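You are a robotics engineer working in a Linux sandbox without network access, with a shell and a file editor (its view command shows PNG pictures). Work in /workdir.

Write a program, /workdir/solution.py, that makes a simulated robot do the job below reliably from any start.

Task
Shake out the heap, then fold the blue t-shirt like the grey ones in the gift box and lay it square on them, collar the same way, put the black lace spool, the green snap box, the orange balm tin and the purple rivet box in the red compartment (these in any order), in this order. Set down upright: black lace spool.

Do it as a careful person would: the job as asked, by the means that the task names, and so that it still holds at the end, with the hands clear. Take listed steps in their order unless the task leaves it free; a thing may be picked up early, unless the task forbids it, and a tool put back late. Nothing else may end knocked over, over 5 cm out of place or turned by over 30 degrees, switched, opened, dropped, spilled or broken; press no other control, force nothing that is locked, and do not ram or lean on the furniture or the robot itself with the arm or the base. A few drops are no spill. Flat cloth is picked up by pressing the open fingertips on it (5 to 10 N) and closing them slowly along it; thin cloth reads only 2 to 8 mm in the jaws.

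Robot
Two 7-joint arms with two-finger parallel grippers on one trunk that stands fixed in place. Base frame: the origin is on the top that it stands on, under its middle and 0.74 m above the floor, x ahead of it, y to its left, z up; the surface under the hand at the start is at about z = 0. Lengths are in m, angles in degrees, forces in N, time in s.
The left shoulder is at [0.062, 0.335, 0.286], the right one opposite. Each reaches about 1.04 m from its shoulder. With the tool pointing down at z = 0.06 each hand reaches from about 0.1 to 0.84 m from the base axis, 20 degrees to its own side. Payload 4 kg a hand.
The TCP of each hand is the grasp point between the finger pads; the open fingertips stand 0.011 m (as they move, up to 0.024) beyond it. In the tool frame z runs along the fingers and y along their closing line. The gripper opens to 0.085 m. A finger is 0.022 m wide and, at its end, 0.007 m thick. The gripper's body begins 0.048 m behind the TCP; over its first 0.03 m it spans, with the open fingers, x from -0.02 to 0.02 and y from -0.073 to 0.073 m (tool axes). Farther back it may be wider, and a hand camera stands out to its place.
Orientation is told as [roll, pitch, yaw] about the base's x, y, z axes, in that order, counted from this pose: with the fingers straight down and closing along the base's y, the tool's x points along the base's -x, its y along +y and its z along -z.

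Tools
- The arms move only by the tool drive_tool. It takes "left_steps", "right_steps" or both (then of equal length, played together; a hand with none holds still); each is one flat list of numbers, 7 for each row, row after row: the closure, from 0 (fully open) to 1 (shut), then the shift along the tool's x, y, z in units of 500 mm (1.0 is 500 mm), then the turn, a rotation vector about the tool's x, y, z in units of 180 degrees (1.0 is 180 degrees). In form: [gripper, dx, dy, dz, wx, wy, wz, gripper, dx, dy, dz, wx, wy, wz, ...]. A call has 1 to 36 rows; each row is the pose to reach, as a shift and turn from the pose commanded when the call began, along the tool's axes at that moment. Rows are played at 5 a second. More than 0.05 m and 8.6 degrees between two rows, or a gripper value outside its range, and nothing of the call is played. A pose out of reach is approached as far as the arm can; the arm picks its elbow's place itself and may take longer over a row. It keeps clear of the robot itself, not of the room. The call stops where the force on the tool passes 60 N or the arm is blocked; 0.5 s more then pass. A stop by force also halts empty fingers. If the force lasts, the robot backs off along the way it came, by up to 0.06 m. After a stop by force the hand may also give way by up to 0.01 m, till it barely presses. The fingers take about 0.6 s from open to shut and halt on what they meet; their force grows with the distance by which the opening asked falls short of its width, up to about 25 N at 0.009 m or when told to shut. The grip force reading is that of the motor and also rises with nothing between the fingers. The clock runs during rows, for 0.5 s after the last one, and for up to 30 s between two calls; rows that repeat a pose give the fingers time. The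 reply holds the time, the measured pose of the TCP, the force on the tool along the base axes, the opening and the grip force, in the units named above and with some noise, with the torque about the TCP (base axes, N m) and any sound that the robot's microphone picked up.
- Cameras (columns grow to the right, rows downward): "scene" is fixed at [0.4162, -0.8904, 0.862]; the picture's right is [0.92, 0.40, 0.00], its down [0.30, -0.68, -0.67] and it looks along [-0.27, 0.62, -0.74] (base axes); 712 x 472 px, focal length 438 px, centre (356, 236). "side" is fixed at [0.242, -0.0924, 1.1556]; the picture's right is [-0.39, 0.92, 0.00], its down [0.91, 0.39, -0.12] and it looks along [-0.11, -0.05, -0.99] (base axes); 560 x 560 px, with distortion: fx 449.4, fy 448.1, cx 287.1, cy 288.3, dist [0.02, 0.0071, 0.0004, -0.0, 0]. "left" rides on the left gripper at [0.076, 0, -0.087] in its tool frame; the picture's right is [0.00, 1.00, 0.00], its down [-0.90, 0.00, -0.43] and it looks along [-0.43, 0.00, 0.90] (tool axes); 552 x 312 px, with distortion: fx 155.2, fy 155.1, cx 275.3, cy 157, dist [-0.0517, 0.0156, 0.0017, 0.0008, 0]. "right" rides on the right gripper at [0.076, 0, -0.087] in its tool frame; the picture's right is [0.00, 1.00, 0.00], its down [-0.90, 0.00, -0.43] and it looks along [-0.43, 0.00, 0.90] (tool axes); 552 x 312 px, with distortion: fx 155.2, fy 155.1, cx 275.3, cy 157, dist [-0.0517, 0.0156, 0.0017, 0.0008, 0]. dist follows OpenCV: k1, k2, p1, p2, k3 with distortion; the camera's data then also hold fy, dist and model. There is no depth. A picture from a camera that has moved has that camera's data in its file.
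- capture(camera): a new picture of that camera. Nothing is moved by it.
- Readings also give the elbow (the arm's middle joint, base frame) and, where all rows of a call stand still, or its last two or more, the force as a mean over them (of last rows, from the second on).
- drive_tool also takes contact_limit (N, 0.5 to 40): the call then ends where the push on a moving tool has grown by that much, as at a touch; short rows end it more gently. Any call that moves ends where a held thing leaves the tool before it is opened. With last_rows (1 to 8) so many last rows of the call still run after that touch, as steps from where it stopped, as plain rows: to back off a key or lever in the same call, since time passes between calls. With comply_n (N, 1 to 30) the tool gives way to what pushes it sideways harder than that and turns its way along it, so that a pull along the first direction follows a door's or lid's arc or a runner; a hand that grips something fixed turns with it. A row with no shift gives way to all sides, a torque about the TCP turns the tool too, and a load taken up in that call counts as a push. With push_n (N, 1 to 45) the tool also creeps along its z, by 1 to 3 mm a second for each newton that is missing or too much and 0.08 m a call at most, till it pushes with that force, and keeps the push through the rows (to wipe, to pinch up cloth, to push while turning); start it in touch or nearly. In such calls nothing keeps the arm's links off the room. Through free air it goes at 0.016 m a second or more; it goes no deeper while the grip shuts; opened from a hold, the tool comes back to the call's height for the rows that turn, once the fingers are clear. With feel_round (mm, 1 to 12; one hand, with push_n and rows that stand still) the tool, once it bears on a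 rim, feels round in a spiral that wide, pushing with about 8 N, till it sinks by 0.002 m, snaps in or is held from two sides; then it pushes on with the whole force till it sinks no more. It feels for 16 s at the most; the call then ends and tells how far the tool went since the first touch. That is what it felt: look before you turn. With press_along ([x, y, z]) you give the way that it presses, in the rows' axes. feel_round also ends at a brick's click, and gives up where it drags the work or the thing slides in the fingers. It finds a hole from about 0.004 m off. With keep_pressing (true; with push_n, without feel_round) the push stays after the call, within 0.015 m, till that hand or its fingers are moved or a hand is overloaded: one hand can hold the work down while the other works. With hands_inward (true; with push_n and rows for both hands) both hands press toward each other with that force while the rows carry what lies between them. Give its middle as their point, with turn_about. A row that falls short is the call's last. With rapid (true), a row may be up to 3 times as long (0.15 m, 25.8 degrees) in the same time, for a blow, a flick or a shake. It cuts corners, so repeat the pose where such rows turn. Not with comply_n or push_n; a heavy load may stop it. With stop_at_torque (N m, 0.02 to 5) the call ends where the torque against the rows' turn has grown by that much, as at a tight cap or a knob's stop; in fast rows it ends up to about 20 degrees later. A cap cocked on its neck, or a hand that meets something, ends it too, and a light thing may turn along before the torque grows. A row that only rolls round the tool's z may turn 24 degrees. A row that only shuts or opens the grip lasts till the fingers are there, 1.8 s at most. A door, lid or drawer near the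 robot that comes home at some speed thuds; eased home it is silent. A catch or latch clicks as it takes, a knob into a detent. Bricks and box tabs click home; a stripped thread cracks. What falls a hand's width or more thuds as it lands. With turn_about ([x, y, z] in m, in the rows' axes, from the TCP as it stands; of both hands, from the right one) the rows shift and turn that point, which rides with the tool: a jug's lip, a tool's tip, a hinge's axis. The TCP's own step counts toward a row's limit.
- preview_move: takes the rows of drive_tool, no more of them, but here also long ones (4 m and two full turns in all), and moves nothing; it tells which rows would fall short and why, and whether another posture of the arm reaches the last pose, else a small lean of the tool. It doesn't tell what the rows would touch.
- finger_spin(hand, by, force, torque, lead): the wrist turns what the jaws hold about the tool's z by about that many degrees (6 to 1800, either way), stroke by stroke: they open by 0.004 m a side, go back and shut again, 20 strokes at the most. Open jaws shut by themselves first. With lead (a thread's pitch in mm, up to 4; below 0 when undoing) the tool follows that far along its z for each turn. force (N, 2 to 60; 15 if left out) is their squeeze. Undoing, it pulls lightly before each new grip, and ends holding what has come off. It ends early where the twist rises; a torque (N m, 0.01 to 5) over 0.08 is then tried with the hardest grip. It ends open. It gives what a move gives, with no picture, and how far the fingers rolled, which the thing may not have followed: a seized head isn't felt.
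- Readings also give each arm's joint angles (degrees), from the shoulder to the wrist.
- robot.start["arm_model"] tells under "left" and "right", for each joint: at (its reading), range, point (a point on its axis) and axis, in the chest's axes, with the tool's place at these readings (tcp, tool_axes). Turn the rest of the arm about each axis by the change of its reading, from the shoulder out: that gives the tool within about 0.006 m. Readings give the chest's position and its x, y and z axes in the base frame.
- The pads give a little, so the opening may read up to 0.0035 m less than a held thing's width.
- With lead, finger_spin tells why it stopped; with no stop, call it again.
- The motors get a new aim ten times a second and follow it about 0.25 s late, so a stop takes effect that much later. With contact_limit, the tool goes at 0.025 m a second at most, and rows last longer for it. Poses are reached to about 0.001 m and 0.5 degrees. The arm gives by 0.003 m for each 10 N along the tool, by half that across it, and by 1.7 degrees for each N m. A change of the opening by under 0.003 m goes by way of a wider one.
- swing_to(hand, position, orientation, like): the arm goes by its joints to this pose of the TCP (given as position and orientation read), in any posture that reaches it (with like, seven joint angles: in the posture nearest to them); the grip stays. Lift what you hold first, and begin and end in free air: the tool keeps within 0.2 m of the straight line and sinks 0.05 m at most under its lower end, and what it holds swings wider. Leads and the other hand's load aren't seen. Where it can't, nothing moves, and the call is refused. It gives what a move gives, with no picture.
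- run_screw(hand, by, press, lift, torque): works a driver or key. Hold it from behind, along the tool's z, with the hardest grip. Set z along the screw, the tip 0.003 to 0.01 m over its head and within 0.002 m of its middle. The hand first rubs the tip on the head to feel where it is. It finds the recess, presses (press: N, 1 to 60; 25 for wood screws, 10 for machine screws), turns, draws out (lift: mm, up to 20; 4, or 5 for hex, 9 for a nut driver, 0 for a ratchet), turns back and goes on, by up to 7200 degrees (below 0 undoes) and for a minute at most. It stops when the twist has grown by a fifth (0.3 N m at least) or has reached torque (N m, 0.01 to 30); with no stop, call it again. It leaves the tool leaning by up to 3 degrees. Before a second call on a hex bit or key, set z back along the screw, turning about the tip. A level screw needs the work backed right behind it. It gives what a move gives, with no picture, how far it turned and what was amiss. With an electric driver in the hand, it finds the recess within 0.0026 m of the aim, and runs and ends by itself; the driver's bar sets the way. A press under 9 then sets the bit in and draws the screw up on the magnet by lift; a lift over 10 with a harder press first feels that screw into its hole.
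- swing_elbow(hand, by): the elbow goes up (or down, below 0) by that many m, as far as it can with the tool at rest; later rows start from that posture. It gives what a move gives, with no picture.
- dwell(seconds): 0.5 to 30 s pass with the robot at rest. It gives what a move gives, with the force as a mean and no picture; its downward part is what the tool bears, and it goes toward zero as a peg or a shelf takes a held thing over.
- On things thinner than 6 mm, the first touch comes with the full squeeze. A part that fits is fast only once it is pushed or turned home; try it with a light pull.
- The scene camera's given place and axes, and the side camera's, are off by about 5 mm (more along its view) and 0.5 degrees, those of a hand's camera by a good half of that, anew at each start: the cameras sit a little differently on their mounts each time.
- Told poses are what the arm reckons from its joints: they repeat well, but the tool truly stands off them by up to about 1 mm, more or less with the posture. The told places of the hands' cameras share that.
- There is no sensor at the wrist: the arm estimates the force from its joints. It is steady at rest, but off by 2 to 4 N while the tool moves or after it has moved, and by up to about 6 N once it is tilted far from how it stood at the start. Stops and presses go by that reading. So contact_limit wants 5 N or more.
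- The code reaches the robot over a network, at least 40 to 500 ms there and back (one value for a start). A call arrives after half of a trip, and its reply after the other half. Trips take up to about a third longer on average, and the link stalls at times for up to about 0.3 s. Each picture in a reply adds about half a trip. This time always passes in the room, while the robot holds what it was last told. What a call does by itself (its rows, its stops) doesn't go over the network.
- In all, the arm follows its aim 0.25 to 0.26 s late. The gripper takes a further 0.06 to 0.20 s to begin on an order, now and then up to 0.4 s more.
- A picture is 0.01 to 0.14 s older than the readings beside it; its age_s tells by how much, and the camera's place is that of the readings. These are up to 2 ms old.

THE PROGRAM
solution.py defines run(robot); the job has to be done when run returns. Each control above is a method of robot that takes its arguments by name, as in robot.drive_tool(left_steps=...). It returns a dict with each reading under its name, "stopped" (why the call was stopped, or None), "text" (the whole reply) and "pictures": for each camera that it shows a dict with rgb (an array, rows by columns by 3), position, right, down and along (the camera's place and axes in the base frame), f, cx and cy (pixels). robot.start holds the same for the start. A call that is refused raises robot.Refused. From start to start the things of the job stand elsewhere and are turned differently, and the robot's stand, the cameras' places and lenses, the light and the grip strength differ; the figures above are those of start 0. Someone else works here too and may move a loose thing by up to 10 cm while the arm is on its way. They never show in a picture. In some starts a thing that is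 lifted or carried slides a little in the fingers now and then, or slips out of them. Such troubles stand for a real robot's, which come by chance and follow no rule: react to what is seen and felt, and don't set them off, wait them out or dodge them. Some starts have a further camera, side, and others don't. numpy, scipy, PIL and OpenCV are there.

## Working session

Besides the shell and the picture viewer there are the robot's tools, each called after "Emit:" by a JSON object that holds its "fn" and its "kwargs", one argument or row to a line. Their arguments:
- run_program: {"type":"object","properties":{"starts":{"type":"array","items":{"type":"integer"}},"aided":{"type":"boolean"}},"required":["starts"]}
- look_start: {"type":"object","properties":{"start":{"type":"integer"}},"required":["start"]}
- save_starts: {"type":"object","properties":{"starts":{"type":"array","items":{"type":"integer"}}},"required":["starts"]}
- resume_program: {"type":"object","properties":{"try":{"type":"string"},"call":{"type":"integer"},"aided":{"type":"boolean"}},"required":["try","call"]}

Start 0 reads:
time: 0.0
left_position: [0.4562, 0.0595, 0.3704]
left_orientation: [0.0, 0.0, 0.0]
left_wrist_force: [0.0, 0.0, 0.0]
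left_ft_torque: [0.0, 0.0, 0.0]
left_gripper_width: 0.0851
left_grip_force: 0.1
left_joint angles: [22.3, 24.6, -20.4, 65.1, 8.3, 91.7, 139.2]
left_elbow: [0.2219, 0.2701, 0.6691]
right_position: [0.4665, -0.2788, 0.351]
right_orientation: [0.0, 0.0, -0.1]
right_wrist_force: [0.0, 0.0, 0.0]
right_ft_torque: [0.0, 0.0, 0.0]
right_gripper_width: 0.0851
right_grip_force: 0.1
right_joint angles: [-38.5, 29.8, -76.0, 81.5, 28.8, 90.5, 144.8]
right_elbow: [0.2129, -0.4649, 0.6541]
chest position: [-0.0001, 0.0, 0.2859]
chest axes: [[1.0, -0.0004, 0.0], [0.0004, 1.0, 0.0], [0.0, 0.0, 1.0]]
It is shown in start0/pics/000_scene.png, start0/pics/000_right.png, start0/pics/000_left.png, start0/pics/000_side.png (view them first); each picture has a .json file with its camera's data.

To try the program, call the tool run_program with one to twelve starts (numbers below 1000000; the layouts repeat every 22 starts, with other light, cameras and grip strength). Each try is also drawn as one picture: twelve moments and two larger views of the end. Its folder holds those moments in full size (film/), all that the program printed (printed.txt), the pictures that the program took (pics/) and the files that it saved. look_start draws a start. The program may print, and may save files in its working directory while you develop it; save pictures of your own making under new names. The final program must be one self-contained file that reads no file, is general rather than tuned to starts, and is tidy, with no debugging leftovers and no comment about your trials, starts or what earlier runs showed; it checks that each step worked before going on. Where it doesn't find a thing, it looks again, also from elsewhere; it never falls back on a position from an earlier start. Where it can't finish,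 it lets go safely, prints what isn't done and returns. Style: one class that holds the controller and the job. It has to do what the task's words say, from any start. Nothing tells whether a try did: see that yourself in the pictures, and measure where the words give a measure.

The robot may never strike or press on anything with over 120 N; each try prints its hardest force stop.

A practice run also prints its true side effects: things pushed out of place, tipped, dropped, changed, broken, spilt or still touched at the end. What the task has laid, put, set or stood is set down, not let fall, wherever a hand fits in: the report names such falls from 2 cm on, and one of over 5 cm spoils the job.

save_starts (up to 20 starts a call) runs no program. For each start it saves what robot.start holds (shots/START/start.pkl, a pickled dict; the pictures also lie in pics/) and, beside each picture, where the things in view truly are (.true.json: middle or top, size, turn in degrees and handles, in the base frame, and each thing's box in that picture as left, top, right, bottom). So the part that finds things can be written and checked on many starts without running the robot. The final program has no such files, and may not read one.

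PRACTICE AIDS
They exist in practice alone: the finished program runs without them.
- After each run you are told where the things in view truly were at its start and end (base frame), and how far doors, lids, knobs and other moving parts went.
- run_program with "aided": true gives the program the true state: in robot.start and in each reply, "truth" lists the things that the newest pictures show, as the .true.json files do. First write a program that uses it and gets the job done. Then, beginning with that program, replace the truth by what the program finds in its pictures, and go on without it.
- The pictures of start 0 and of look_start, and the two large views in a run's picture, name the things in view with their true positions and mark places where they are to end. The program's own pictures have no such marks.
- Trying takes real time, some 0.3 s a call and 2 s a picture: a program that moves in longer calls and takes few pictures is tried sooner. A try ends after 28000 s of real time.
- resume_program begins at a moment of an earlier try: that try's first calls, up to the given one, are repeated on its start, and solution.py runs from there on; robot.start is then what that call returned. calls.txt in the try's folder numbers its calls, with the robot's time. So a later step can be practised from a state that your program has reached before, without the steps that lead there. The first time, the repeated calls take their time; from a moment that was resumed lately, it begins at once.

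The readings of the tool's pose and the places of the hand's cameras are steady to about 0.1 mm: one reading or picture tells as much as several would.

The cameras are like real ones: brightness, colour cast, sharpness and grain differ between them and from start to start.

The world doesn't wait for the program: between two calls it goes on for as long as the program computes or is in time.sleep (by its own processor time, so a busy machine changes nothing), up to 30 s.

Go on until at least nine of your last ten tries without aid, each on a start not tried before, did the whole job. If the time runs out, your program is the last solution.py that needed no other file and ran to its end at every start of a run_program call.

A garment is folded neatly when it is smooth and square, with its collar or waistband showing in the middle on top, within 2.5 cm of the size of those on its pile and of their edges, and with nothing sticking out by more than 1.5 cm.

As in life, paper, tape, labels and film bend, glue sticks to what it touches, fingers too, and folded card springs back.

```bash
cd /workdir; ls -laR . | head -50; cat start0/pics/*.json; nproc; free -g; python3 -V; pip list 2>/dev/null
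```

```text
.:
total 16
drwxr-xr-x  4 agent agent 4096 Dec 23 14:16 .
drwxr-xr-x 22 root  root  4096 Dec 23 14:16 ..
drwxr-xr-x  2 agent agent 4096 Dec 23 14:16 pics
drwxr-xr-x  3 agent agent 4096 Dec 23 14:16 start0

./pics:
total 8
drwxr-xr-x 2 agent agent 4096 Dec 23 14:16 .
drwxr-xr-x 4 agent agent 4096 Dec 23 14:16 ..

./start0:
total 12
drwxr-xr-x 3 agent agent 4096 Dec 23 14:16 .
drwxr-xr-x 4 agent agent 4096 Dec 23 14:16 ..
drwxr-xr-x 2 agent agent 4096 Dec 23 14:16 pics

./start0/pics:
total 1328
drwxr-xr-x 2 agent agent   4096 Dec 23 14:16 .
drwxr-xr-x 3 agent agent   4096 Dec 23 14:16 ..
-rw-r--r-- 1 agent agent    273 Jan  1  1970 000_left.json
-rw-r--r-- 1 agent agent 212882 Jan  1  1970 000_left.png
-rw-r--r-- 1 agent agent    274 Jan  1  1970 000_right.json
-rw-r--r-- 1 agent agent 192836 Jan  1  1970 000_right.png
-rw-r--r-- 1 agent agent    194 Jan  1  1970 000_scene.json
-rw-r--r-- 1 agent agent 466232 Jan  1  1970 000_scene.png
-rw-r--r-- 1 agent agent    271 Jan  1  1970 000_side.json
-rw-r--r-- 1 agent agent 457797 Jan  1  1970 000_side.png
{"position": [0.3805, 0.0588, 0.4565], "right": [-0.0014, 1.0, 0.0001], "down": [0.9021, 0.0012, 0.4314], "along": [0.4314, 0.0007, -0.9021], "f": 155.2, "cx": 275.3, "cy": 157.0, "fy": 155.1, "dist": [-0.0517, 0.0156, 0.0017, 0.0008, 0], "model": "radial", "age_s": 0.053}{"position": [0.3913, -0.2785, 0.4365], "right": [0.0003, 1.0, 0.0004], "down": [0.9019, -0.0005, 0.4319], "along": [0.4319, 0.0003, -0.9019], "f": 155.2, "cx": 275.3, "cy": 157.0, "fy": 155.1, "dist": [-0.0517, 0.0156, 0.0017, 0.0008, 0], "model": "radial", "age_s": 0.052}{"position": [0.4162, -0.8904, 0.862], "right": [0.9172, 0.3985, 0.0], "down": [0.2955, -0.68, -0.671], "along": [-0.2674, 0.6154, -0.7415], "f": 437.5, "cx": 356.0, "cy": 236.0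, "age_s": 0.034}{"position": [0.242, -0.0924, 1.1556], "right": [-0.3937, 0.9192, 0.0], "down": [0.9125, 0.3909, -0.1203], "along": [-0.1106, -0.0474, -0.9927], "f": 449.4, "cx": 287.1, "cy": 288.3, "fy": 448.1, "dist": [0.02, 0.0071, 0.0004, -0.0, 0], "model": "radial", "age_s": 0.045}2
               total        used        free      shared  buff/cache   available
Mem:               3           0           3           0           0           3
Swap:              0           0           0
Python 3.13.15
```

View /workdir/start0/pics/000_scene.png

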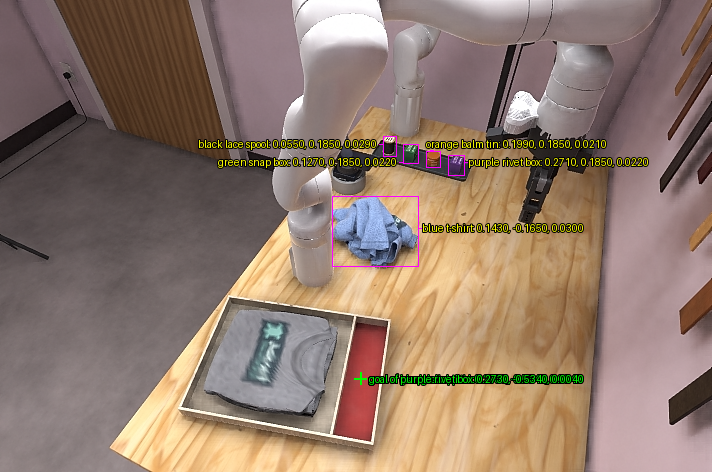

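View /workdir/start0/pics/000_side.png

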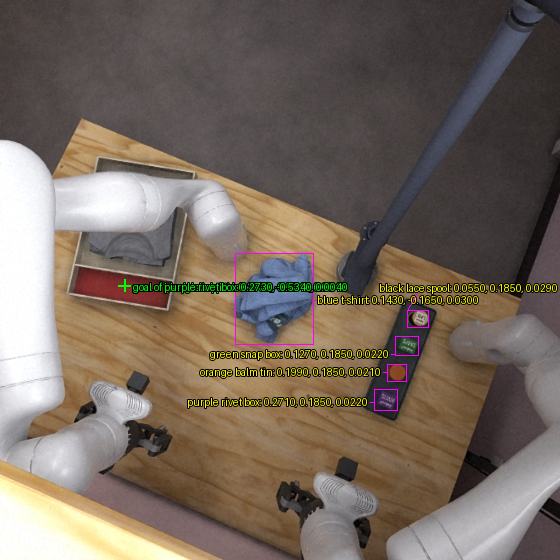

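View /workdir/start0/pics/000_left.png

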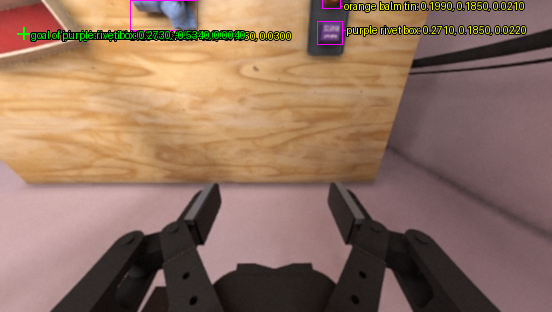

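View /workdir/start0/pics/000_right.png

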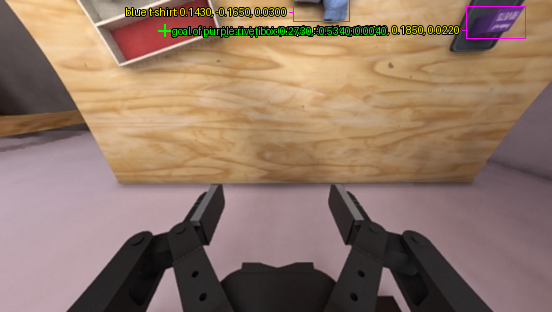

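Emit:
{"fn": "save_starts", "kwargs": {
  "starts": [0,1,2,3,4,5,6,7,8,9,10,11,12,13,14,15,16,17,18,19]
}}

```text
shots/0: start.pkl, pics/000_scene.true.json, pics/000_right.true.json, pics/000_left.true.json, pics/000_side.true.json
shots/1: start.pkl, pics/000_scene.true.json, pics/000_right.true.json, pics/000_left.true.json, pics/000_side.true.json
shots/2: start.pkl, pics/000_scene.true.json, pics/000_right.true.json, pics/000_left.true.json, pics/000_side.true.json
shots/3: start.pkl, pics/000_scene.true.json, pics/000_right.true.json, pics/000_left.true.json, pics/000_side.true.json
shots/4: start.pkl, pics/000_scene.true.json, pics/000_right.true.json, pics/000_left.true.json, pics/000_side.true.json
shots/5: start.pkl, pics/000_scene.true.json, pics/000_right.true.json, pics/000_left.true.json, pics/000_side.true.json
shots/6: start.pkl, pics/000_scene.true.json, pics/000_right.true.json, pics/000_left.true.json, pics/000_side.true.json
shots/7: start.pkl, pics/000_scene.true.json, pics/000_right.true.json, pics/000_left.true.json, pics/000_side.true.json
shots/8: start.pkl, pics/000_scene.true.json, pics/000_right.true.json, pics/000_left.true.json, pics/000_side.true.json
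shots/9: start.pkl, pics/000_scene.true.json, pics/000_right.true.json, pics/000_left.true.json, pics/000_side.true.json
shots/10: start.pkl, pics/000_scene.true.json, pics/000_right.true.json, pics/000_left.true.json, pics/000_side.true.json
shots/11: start.pkl, pics/000_scene.true.json, pics/000_right.true.json, pics/000_left.true.json, pics/000_side.true.json
shots/12: start.pkl, pics/000_scene.true.json, pics/000_right.true.json, pics/000_left.true.json, pics/000_side.true.json
shots/13: start.pkl, pics/000_scene.true.json, pics/000_right.true.json, pics/000_left.true.json, pics/000_side.true.json
shots/14: start.pkl, pics/000_scene.true.json, pics/000_right.true.json, pics/000_left.true.json, pics/000_side.true.json
shots/15: start.pkl, pics/000_scene.true.json, pics/000_right.true.json, pics/000_left.true.json, pics/000_side.true.json
shots/16: start.pkl, pics/000_scene.true.json, pics/000_right.true.json, pics/000_left.true.json, pics/000_side.true.json
shots/17: start.pkl, pics/000_scene.true.json, pics/000_right.true.json, pics/000_left.true.json, pics/000_side.true.json
shots/18: start.pkl, pics/000_scene.true.json, pics/000_right.true.json, pics/000_left.true.json, pics/000_side.true.json
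shots/19: start.pkl, pics/000_scene.true.json, pics/000_right.true.json, pics/000_left.true.json, pics/000_side.true.json
```

```bash
cd /workdir; ls -R shots | head -40; python3 -c "
import numpy, scipy, cv2, PIL; print(numpy.__version__, scipy.__version__, cv2.__version__, PIL.__version__)"; which gcc g++ cc; python3 -c "import numba"; python3 -c "import mujoco"; python3 -c "import matplotlib"
```

```text
shots:
0
1
10
11
12
13
14
15
16
17
18
19
2
3
4
5
6
7
8
9

shots/0:
pics
start.pkl

shots/0/pics:
000_left.json
000_left.png
000_left.true.json
000_right.json
000_right.png
000_right.true.json
000_scene.json
000_scene.png
000_scene.true.json
000_side.json
000_side.png
000_side.true.json

2.3.5 1.16.1 4.12.0 12.3.0which: no gcc in (/usr/local/sbin:/usr/local/bin:/usr/sbin:/usr/bin:/sbin:/bin)
which: no g++ in (/usr/local/sbin:/usr/local/bin:/usr/sbin:/usr/bin:/sbin:/bin)
which: no cc in (/usr/local/sbin:/usr/local/bin:/usr/sbin:/usr/bin:/sbin:/bin)
Traceback (most recent call last):
  File "<string>", line 1, in <module>
    import numba
ModuleNotFoundError: No module named 'numba'
Traceback (most recent call last):
  File "<string>", line 1, in <module>
    import matplotlib
ModuleNotFoundError: No module named 'matplotlib'
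```

Emit:
{"fn": "save_starts", "kwargs": {
  "starts": [20,21,22,23,24,25,26,27,28,29,30,31,32,33,34,35,36,37,38,39]
}}

```text
shots/20: start.pkl, pics/000_scene.true.json, pics/000_right.true.json, pics/000_left.true.json, pics/000_side.true.json
shots/21: start.pkl, pics/000_scene.true.json, pics/000_right.true.json, pics/000_left.true.json, pics/000_side.true.json
shots/22: start.pkl, pics/000_scene.true.json, pics/000_right.true.json, pics/000_left.true.json, pics/000_side.true.json
shots/23: start.pkl, pics/000_scene.true.json, pics/000_right.true.json, pics/000_left.true.json, pics/000_side.true.json
shots/24: start.pkl, pics/000_scene.true.json, pics/000_right.true.json, pics/000_left.true.json, pics/000_side.true.json
shots/25: start.pkl, pics/000_scene.true.json, pics/000_right.true.json, pics/000_left.true.json, pics/000_side.true.json
shots/26: start.pkl, pics/000_scene.true.json, pics/000_right.true.json, pics/000_left.true.json, pics/000_side.true.json
shots/27: start.pkl, pics/000_scene.true.json, pics/000_right.true.json, pics/000_left.true.json, pics/000_side.true.json
shots/28: start.pkl, pics/000_scene.true.json, pics/000_right.true.json, pics/000_left.true.json, pics/000_side.true.json
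shots/29: start.pkl, pics/000_scene.true.json, pics/000_right.true.json, pics/000_left.true.json, pics/000_side.true.json
shots/30: start.pkl, pics/000_scene.true.json, pics/000_right.true.json, pics/000_left.true.json, pics/000_side.true.json
shots/31: start.pkl, pics/000_scene.true.json, pics/000_right.true.json, pics/000_left.true.json, pics/000_side.true.json
shots/32: start.pkl, pics/000_scene.true.json, pics/000_right.true.json, pics/000_left.true.json, pics/000_side.true.json
shots/33: start.pkl, pics/000_scene.true.json, pics/000_right.true.json, pics/000_left.true.json, pics/000_side.true.json
shots/34: start.pkl, pics/000_scene.true.json, pics/000_right.true.json, pics/000_left.true.json, pics/000_side.true.json
shots/35: start.pkl, pics/000_scene.true.json, pics/000_right.true.json, pics/000_left.true.json, pics/000_side.true.json
shots/36: start.pkl, pics/000_scene.true.json, pics/000_right.true.json, pics/000_left.true.json, pics/000_side.true.json
shots/37: start.pkl, pics/000_scene.true.json, pics/000_right.true.json, pics/000_left.true.json, pics/000_side.true.json
shots/38: start.pkl, pics/000_scene.true.json, pics/000_right.true.json, pics/000_left.true.json, pics/000_side.true.json
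shots/39: start.pkl, pics/000_scene.true.json, pics/000_right.true.json, pics/000_left.true.json, pics/000_side.true.json
```

```bash
cd /workdir; cat shots/0/pics/000_scene.true.json; echo; cat shots/1/pics/000_scene.true.json; python3 -c "
import pickle,pprint
d=pickle.load(open('shots/0/start.pkl','rb'))
for k,v in d.items():
    if k=='pictures':
        for c,p in v.items(): print(c,{a:(b if a!='rgb' else b.shape) for a,b in p.items()})
    else: print(k,':',v)
"
mkdir -p dev; cat > dev/montage.py <<'E'
import sys,cv2,numpy as np
def montage(files,out,cols,scale=1.0,labels=None):
    ims=[]
    for i,f in enumerate(files):
        im=cv2.imread(f) if isinstance(f,str) else f
        if im is None: continue
        if scale!=1: im=cv2.resize(im,None,fx=scale,fy=scale,interpolation=cv2.INTER_AREA if scale<1 else cv2.INTER_CUBIC)
        im=im.copy()
        l=labels[i] if labels else (f[-40:] if isinstance(f,str) else str(i))
        cv2.putText(im,l,(3,12),0,0.4,(0,0,0),3);cv2.putText(im,l,(3,12),0,0.4,(0,255,255),1)
        ims.append(im)
    h=max(i.shape[0] for i in ims);w=max(i.shape[1] for i in ims)
    rows=(len(ims)+cols-1)//cols
    M=np.zeros((rows*h,cols*w,3),np.uint8)
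    for k,im in enumerate(ims):
        M[k//cols*h:k//cols*h+im.shape[0],k%cols*w:k%cols*w+im.shape[1]]=im
    cv2.imwrite(out,M)
if __name__=='__main__':
    montage(sys.argv[4:],sys.argv[1],int(sys.argv[2]),float(sys.argv[3]))
E
python3 dev/montage.py dev/m1.png 4 0.65 $(for i in $(seq 0 11); do echo shots/$i/pics/000_scene.png; done)
python3 dev/montage.py dev/m2.png 4 0.65 $(for i in $(seq 12 23); do echo shots/$i/pics/000_scene.png; done)
```

```text
{"time_s": 0.0, "things": [{"name": "blue t-shirt", "centre": [0.143, -0.165, 0.03], "corners": [[0.2, -0.254, 0.012], [0.254, -0.123, 0.006], [0.081, -0.086, 0.009], [0.011, -0.147, 0.014]], "top_z": 0.088, "own_corners": [[0.069, -0.196, 0.002], [0.152, -0.194, 0.005], [0.186, -0.239, 0.001], [0.045, -0.128, 0.001]], "lies_open": 0.18, "neck": [0.235, -0.123, 0.009], "box": [332, 196, 418, 266]}, {"name": "black lace spool", "centre": [0.055, 0.185, 0.029], "size": [0.038, 0.038, 0.05], "yaw": -90.0, "tilt": 0, "foot_top_z": [0.004, 0.054], "box": [383, 136, 396, 156]}, {"name": "red compartment", "top": [0.273, -0.534, 0.004], "size": [0.246, 0.068], "yaw": -76.0}, {"name": "green snap box", "centre": [0.127, 0.185, 0.022], "size": [0.04, 0.034, 0.036], "yaw": -90.0, "tilt": 0, "foot_top_z": [0.004, 0.04], "box": [403, 144, 418, 163]}, {"name": "orange balm tin", "centre": [0.199, 0.185, 0.021], "size": [0.039, 0.039, 0.034], "yaw": -90.0, "tilt": 0, "foot_top_z": [0.004, 0.038], "box": [426, 151, 440, 167]}, {"name": "purple rivet box", "centre": [0.271, 0.185, 0.022], "size": [0.04, 0.034, 0.036], "yaw": -90.0, "tilt": 0, "foot_top_z": [0.004, 0.04], "box": [448, 155, 464, 175]}]}
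{"time_s": 0.0, "things": [{"name": "blue t-shirt", "centre": [0.154, -0.157, 0.03], "corners": [[0.206, -0.247, 0.007], [0.278, -0.206, 0.014], [0.12, -0.056, 0.012], [0.037, -0.17, 0.006]], "top_z": 0.088, "own_corners": [[0.233, -0.145, 0.002], [0.152, -0.127, 0.005], [0.13, -0.074, 0.001], [0.24, -0.216, 0.001]], "lies_open": 0.17, "neck": [0.054, -0.174, 0.009], "box": [345, 210, 425, 296]}, {"name": "black lace spool", "centre": [0.055, 0.185, 0.029], "size": [0.038, 0.038, 0.05], "yaw": -90.0, "tilt": 0, "foot_top_z": [0.004, 0.054], "box": [272, 367, 296, 396]}, {"name": "red compartment", "top": [0.318, -0.587, 0.004], "size": [0.246, 0.068], "yaw": -89.0}, {"name": "green snap box", "centre": [0.127, 0.185, 0.022], "size": [0.04, 0.034, 0.036], "yaw": -90.0, "tilt": 0, "foot_top_z": [0.004, 0.04], "box": [249, 339, 278, 371]}, {"name": "orange balm tin", "centre": [0.199, 0.185, 0.021], "size": [0.039, 0.039, 0.034], "yaw": -90.0, "tilt": 0, "foot_top_z": [0.004, 0.038], "box": [232, 317, 255, 342]}, {"name": "purple rivet box", "centre": [0.271, 0.185, 0.022], "size": [0.04, 0.034, 0.036], "yaw": -90.0, "tilt": 0, "foot_top_z": [0.004, 0.04], "box": [211, 291, 239, 320]}]}stopped : None
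text : time: 0.0
left_position: [0.4562, 0.0595, 0.3704]
left_orientation: [0.0, 0.0, 0.0]
left_wrist_force: [0.0, 0.0, 0.0]
left_ft_torque: [0.0, 0.0, 0.0]
left_gripper_width: 0.0851
left_grip_force: 0.1
left_joint angles: [22.3, 24.6, -20.4, 65.1, 8.3, 91.7, 139.2]
left_elbow: [0.2219, 0.2701, 0.6691]
right_position: [0.4665, -0.2788, 0.351]
right_orientation: [0.0, 0.0, -0.1]
right_wrist_force: [0.0, 0.0, 0.0]
right_ft_torque: [0.0, 0.0, 0.0]
right_gripper_width: 0.0851
right_grip_force: 0.1
right_joint angles: [-38.5, 29.8, -76.0, 81.5, 28.8, 90.5, 144.8]
right_elbow: [0.2129, -0.4649, 0.6541]
chest position: [-0.0001, 0.0, 0.2859]
chest axes: [[1.0, -0.0004, 0.0], [0.0004, 1.0, 0.0], [0.0, 0.0, 1.0]]
time : 0.0
left_position : [0.4562, 0.0595, 0.3704]
left_orientation : [0.0, 0.0, 0.0]
left_wrist_force : [0.0, 0.0, 0.0]
left_ft_torque : [0.0, 0.0, 0.0]
left_gripper_width : 0.0851
left_grip_force : 0.1
left_joint angles : [22.3, 24.6, -20.4, 65.1, 8.3, 91.7, 139.2]
left_elbow : [0.2219, 0.2701, 0.6691]
right_position : [0.4665, -0.2788, 0.351]
right_orientation : [0.0, 0.0, -0.1]
right_wrist_force : [0.0, 0.0, 0.0]
right_ft_torque : [0.0, 0.0, 0.0]
right_gripper_width : 0.0851
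right_grip_force : 0.1
right_joint angles : [-38.5, 29.8, -76.0, 81.5, 28.8, 90.5, 144.8]
right_elbow : [0.2129, -0.4649, 0.6541]
chest position : [-0.0001, 0.0, 0.2859]
chest axes : [[1.0, -0.0004, 0.0], [0.0004, 1.0, 0.0], [0.0, 0.0, 1.0]]
scene {'position': array([ 0.4162, -0.8904,  0.862 ]), 'right': array([0.9172, 0.3985, 0.    ]), 'down': array([ 0.2955, -0.68  , -0.671 ]), 'along': array([-0.2674,  0.6154, -0.7415]), 'f': 437.5, 'cx': 356.0, 'cy': 236.0, 'age_s': 0.034, 'rgb': (472, 712, 3)}
right {'position': array([ 0.3913, -0.2785,  0.4365]), 'right': array([3.e-04, 1.e+00, 4.e-04]), 'down': array([ 9.019e-01, -5.000e-04,  4.319e-01]), 'along': array([ 4.319e-01,  3.000e-04, -9.019e-01]), 'f': 155.2, 'cx': 275.3, 'cy': 157.0, 'fy': 155.1, 'dist': array([-0.0517,  0.0156,  0.0017,  0.0008,  0.    ]), 'model': 'radial', 'age_s': 0.052, 'rgb': (312, 552, 3)}
left {'position': array([0.3805, 0.0588, 0.4565]), 'right': array([-1.4e-03,  1.0e+00,  1.0e-04]), 'down': array([0.9021, 0.0012, 0.4314]), 'along': array([ 4.314e-01,  7.000e-04, -9.021e-01]), 'f': 155.2, 'cx': 275.3, 'cy': 157.0, 'fy': 155.1, 'dist': array([-0.0517,  0.0156,  0.0017,  0.0008,  0.    ]), 'model': 'radial', 'age_s': 0.053, 'rgb': (312, 552, 3)}
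side {'position': array([ 0.242 , -0.0924,  1.1556]), 'right': array([-0.3937,  0.9192,  0.    ]), 'down': array([ 0.9125,  0.3909, -0.1203]), 'along': array([-0.1106, -0.0474, -0.9927]), 'f': 449.4, 'cx': 287.1, 'cy': 288.3, 'fy': 448.1, 'dist': array([ 0.02  ,  0.0071,  0.0004, -0.    ,  0.    ]), 'model': 'radial', 'age_s': 0.045, 'rgb': (560, 560, 3)}
arm_model : {'left': {'at': [22.32, 24.57, -20.37, 65.07, 8.34, 91.72, 139.22], 'range': [[-175.0, 175.0], [-126.0, 126.0], [-175.0, 175.0], [2.0, 145.0], [-175.0, 175.0], [-117.0, 117.0], [-175.0, 175.0]], 'point': [[0.06, 0.33, -0.1283], [0.062, 0.335, 0.0], [0.1454, 0.3077, 0.1914], [0.2221, 0.2697, 0.3836], [0.3759, 0.129, 0.3908], [0.456, 0.0598, 0.394], [0.4559, 0.0597, 0.2265]], 'axis': [[0.0, 0.0, -1.0], [0.3797, 0.9251, 0.0], [0.3846, -0.1579, 0.9095], [0.6489, 0.747, -0.1447], [0.7575, -0.6522, 0.03], [0.6525, 0.7578, 0.0002], [0.0001, 0.0002, -1.0]], 'slides': [False, False, False, False, False, False, False], 'tcp': [0.4559, 0.0597, 0.0845], 'tool_axes': [[-1.0, -0.001, -0.0001], [-0.001, 1.0, 0.0002], [0.0001, 0.0002, -1.0]]}, 'right': {'at': [-38.54, 29.76, -76.05, 81.46, 28.8, 90.55, 144.81], 'range': [[-175.0, 175.0], [-126.0, 126.0], [-175.0, 175.0], [2.0, 145.0], [-175.0, 175.0], [-117.0, 117.0], [-175.0, 175.0]], 'point': [[0.06, -0.33, -0.1283], [0.0567, -0.3342, 0.0], [0.1344, -0.4042, 0.1827], [0.2128, -0.4647, 0.3684], [0.3799, -0.3402, 0.3737], [0.4664, -0.279, 0.3748], [0.4665, -0.2788, 0.2073]], 'axis': [[0.0, 0.0, 1.0], [0.623, 0.7822, 0.0], [-0.3882, 0.3092, -0.8682], [-0.5088, 0.7135, 0.4817], [-0.8175, -0.5758, -0.0105], [-0.5759, 0.8175, 0.0], [-0.0008, -0.0005, 1.0]], 'slides': [False, False, False, False, False, False, False], 'tcp': [0.4666, -0.2787, 0.0653], 'tool_axes': [[-1.0, 0.0005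, -0.0008], [0.0005, 1.0, 0.0005], [0.0008, 0.0005, -1.0]]}}
```

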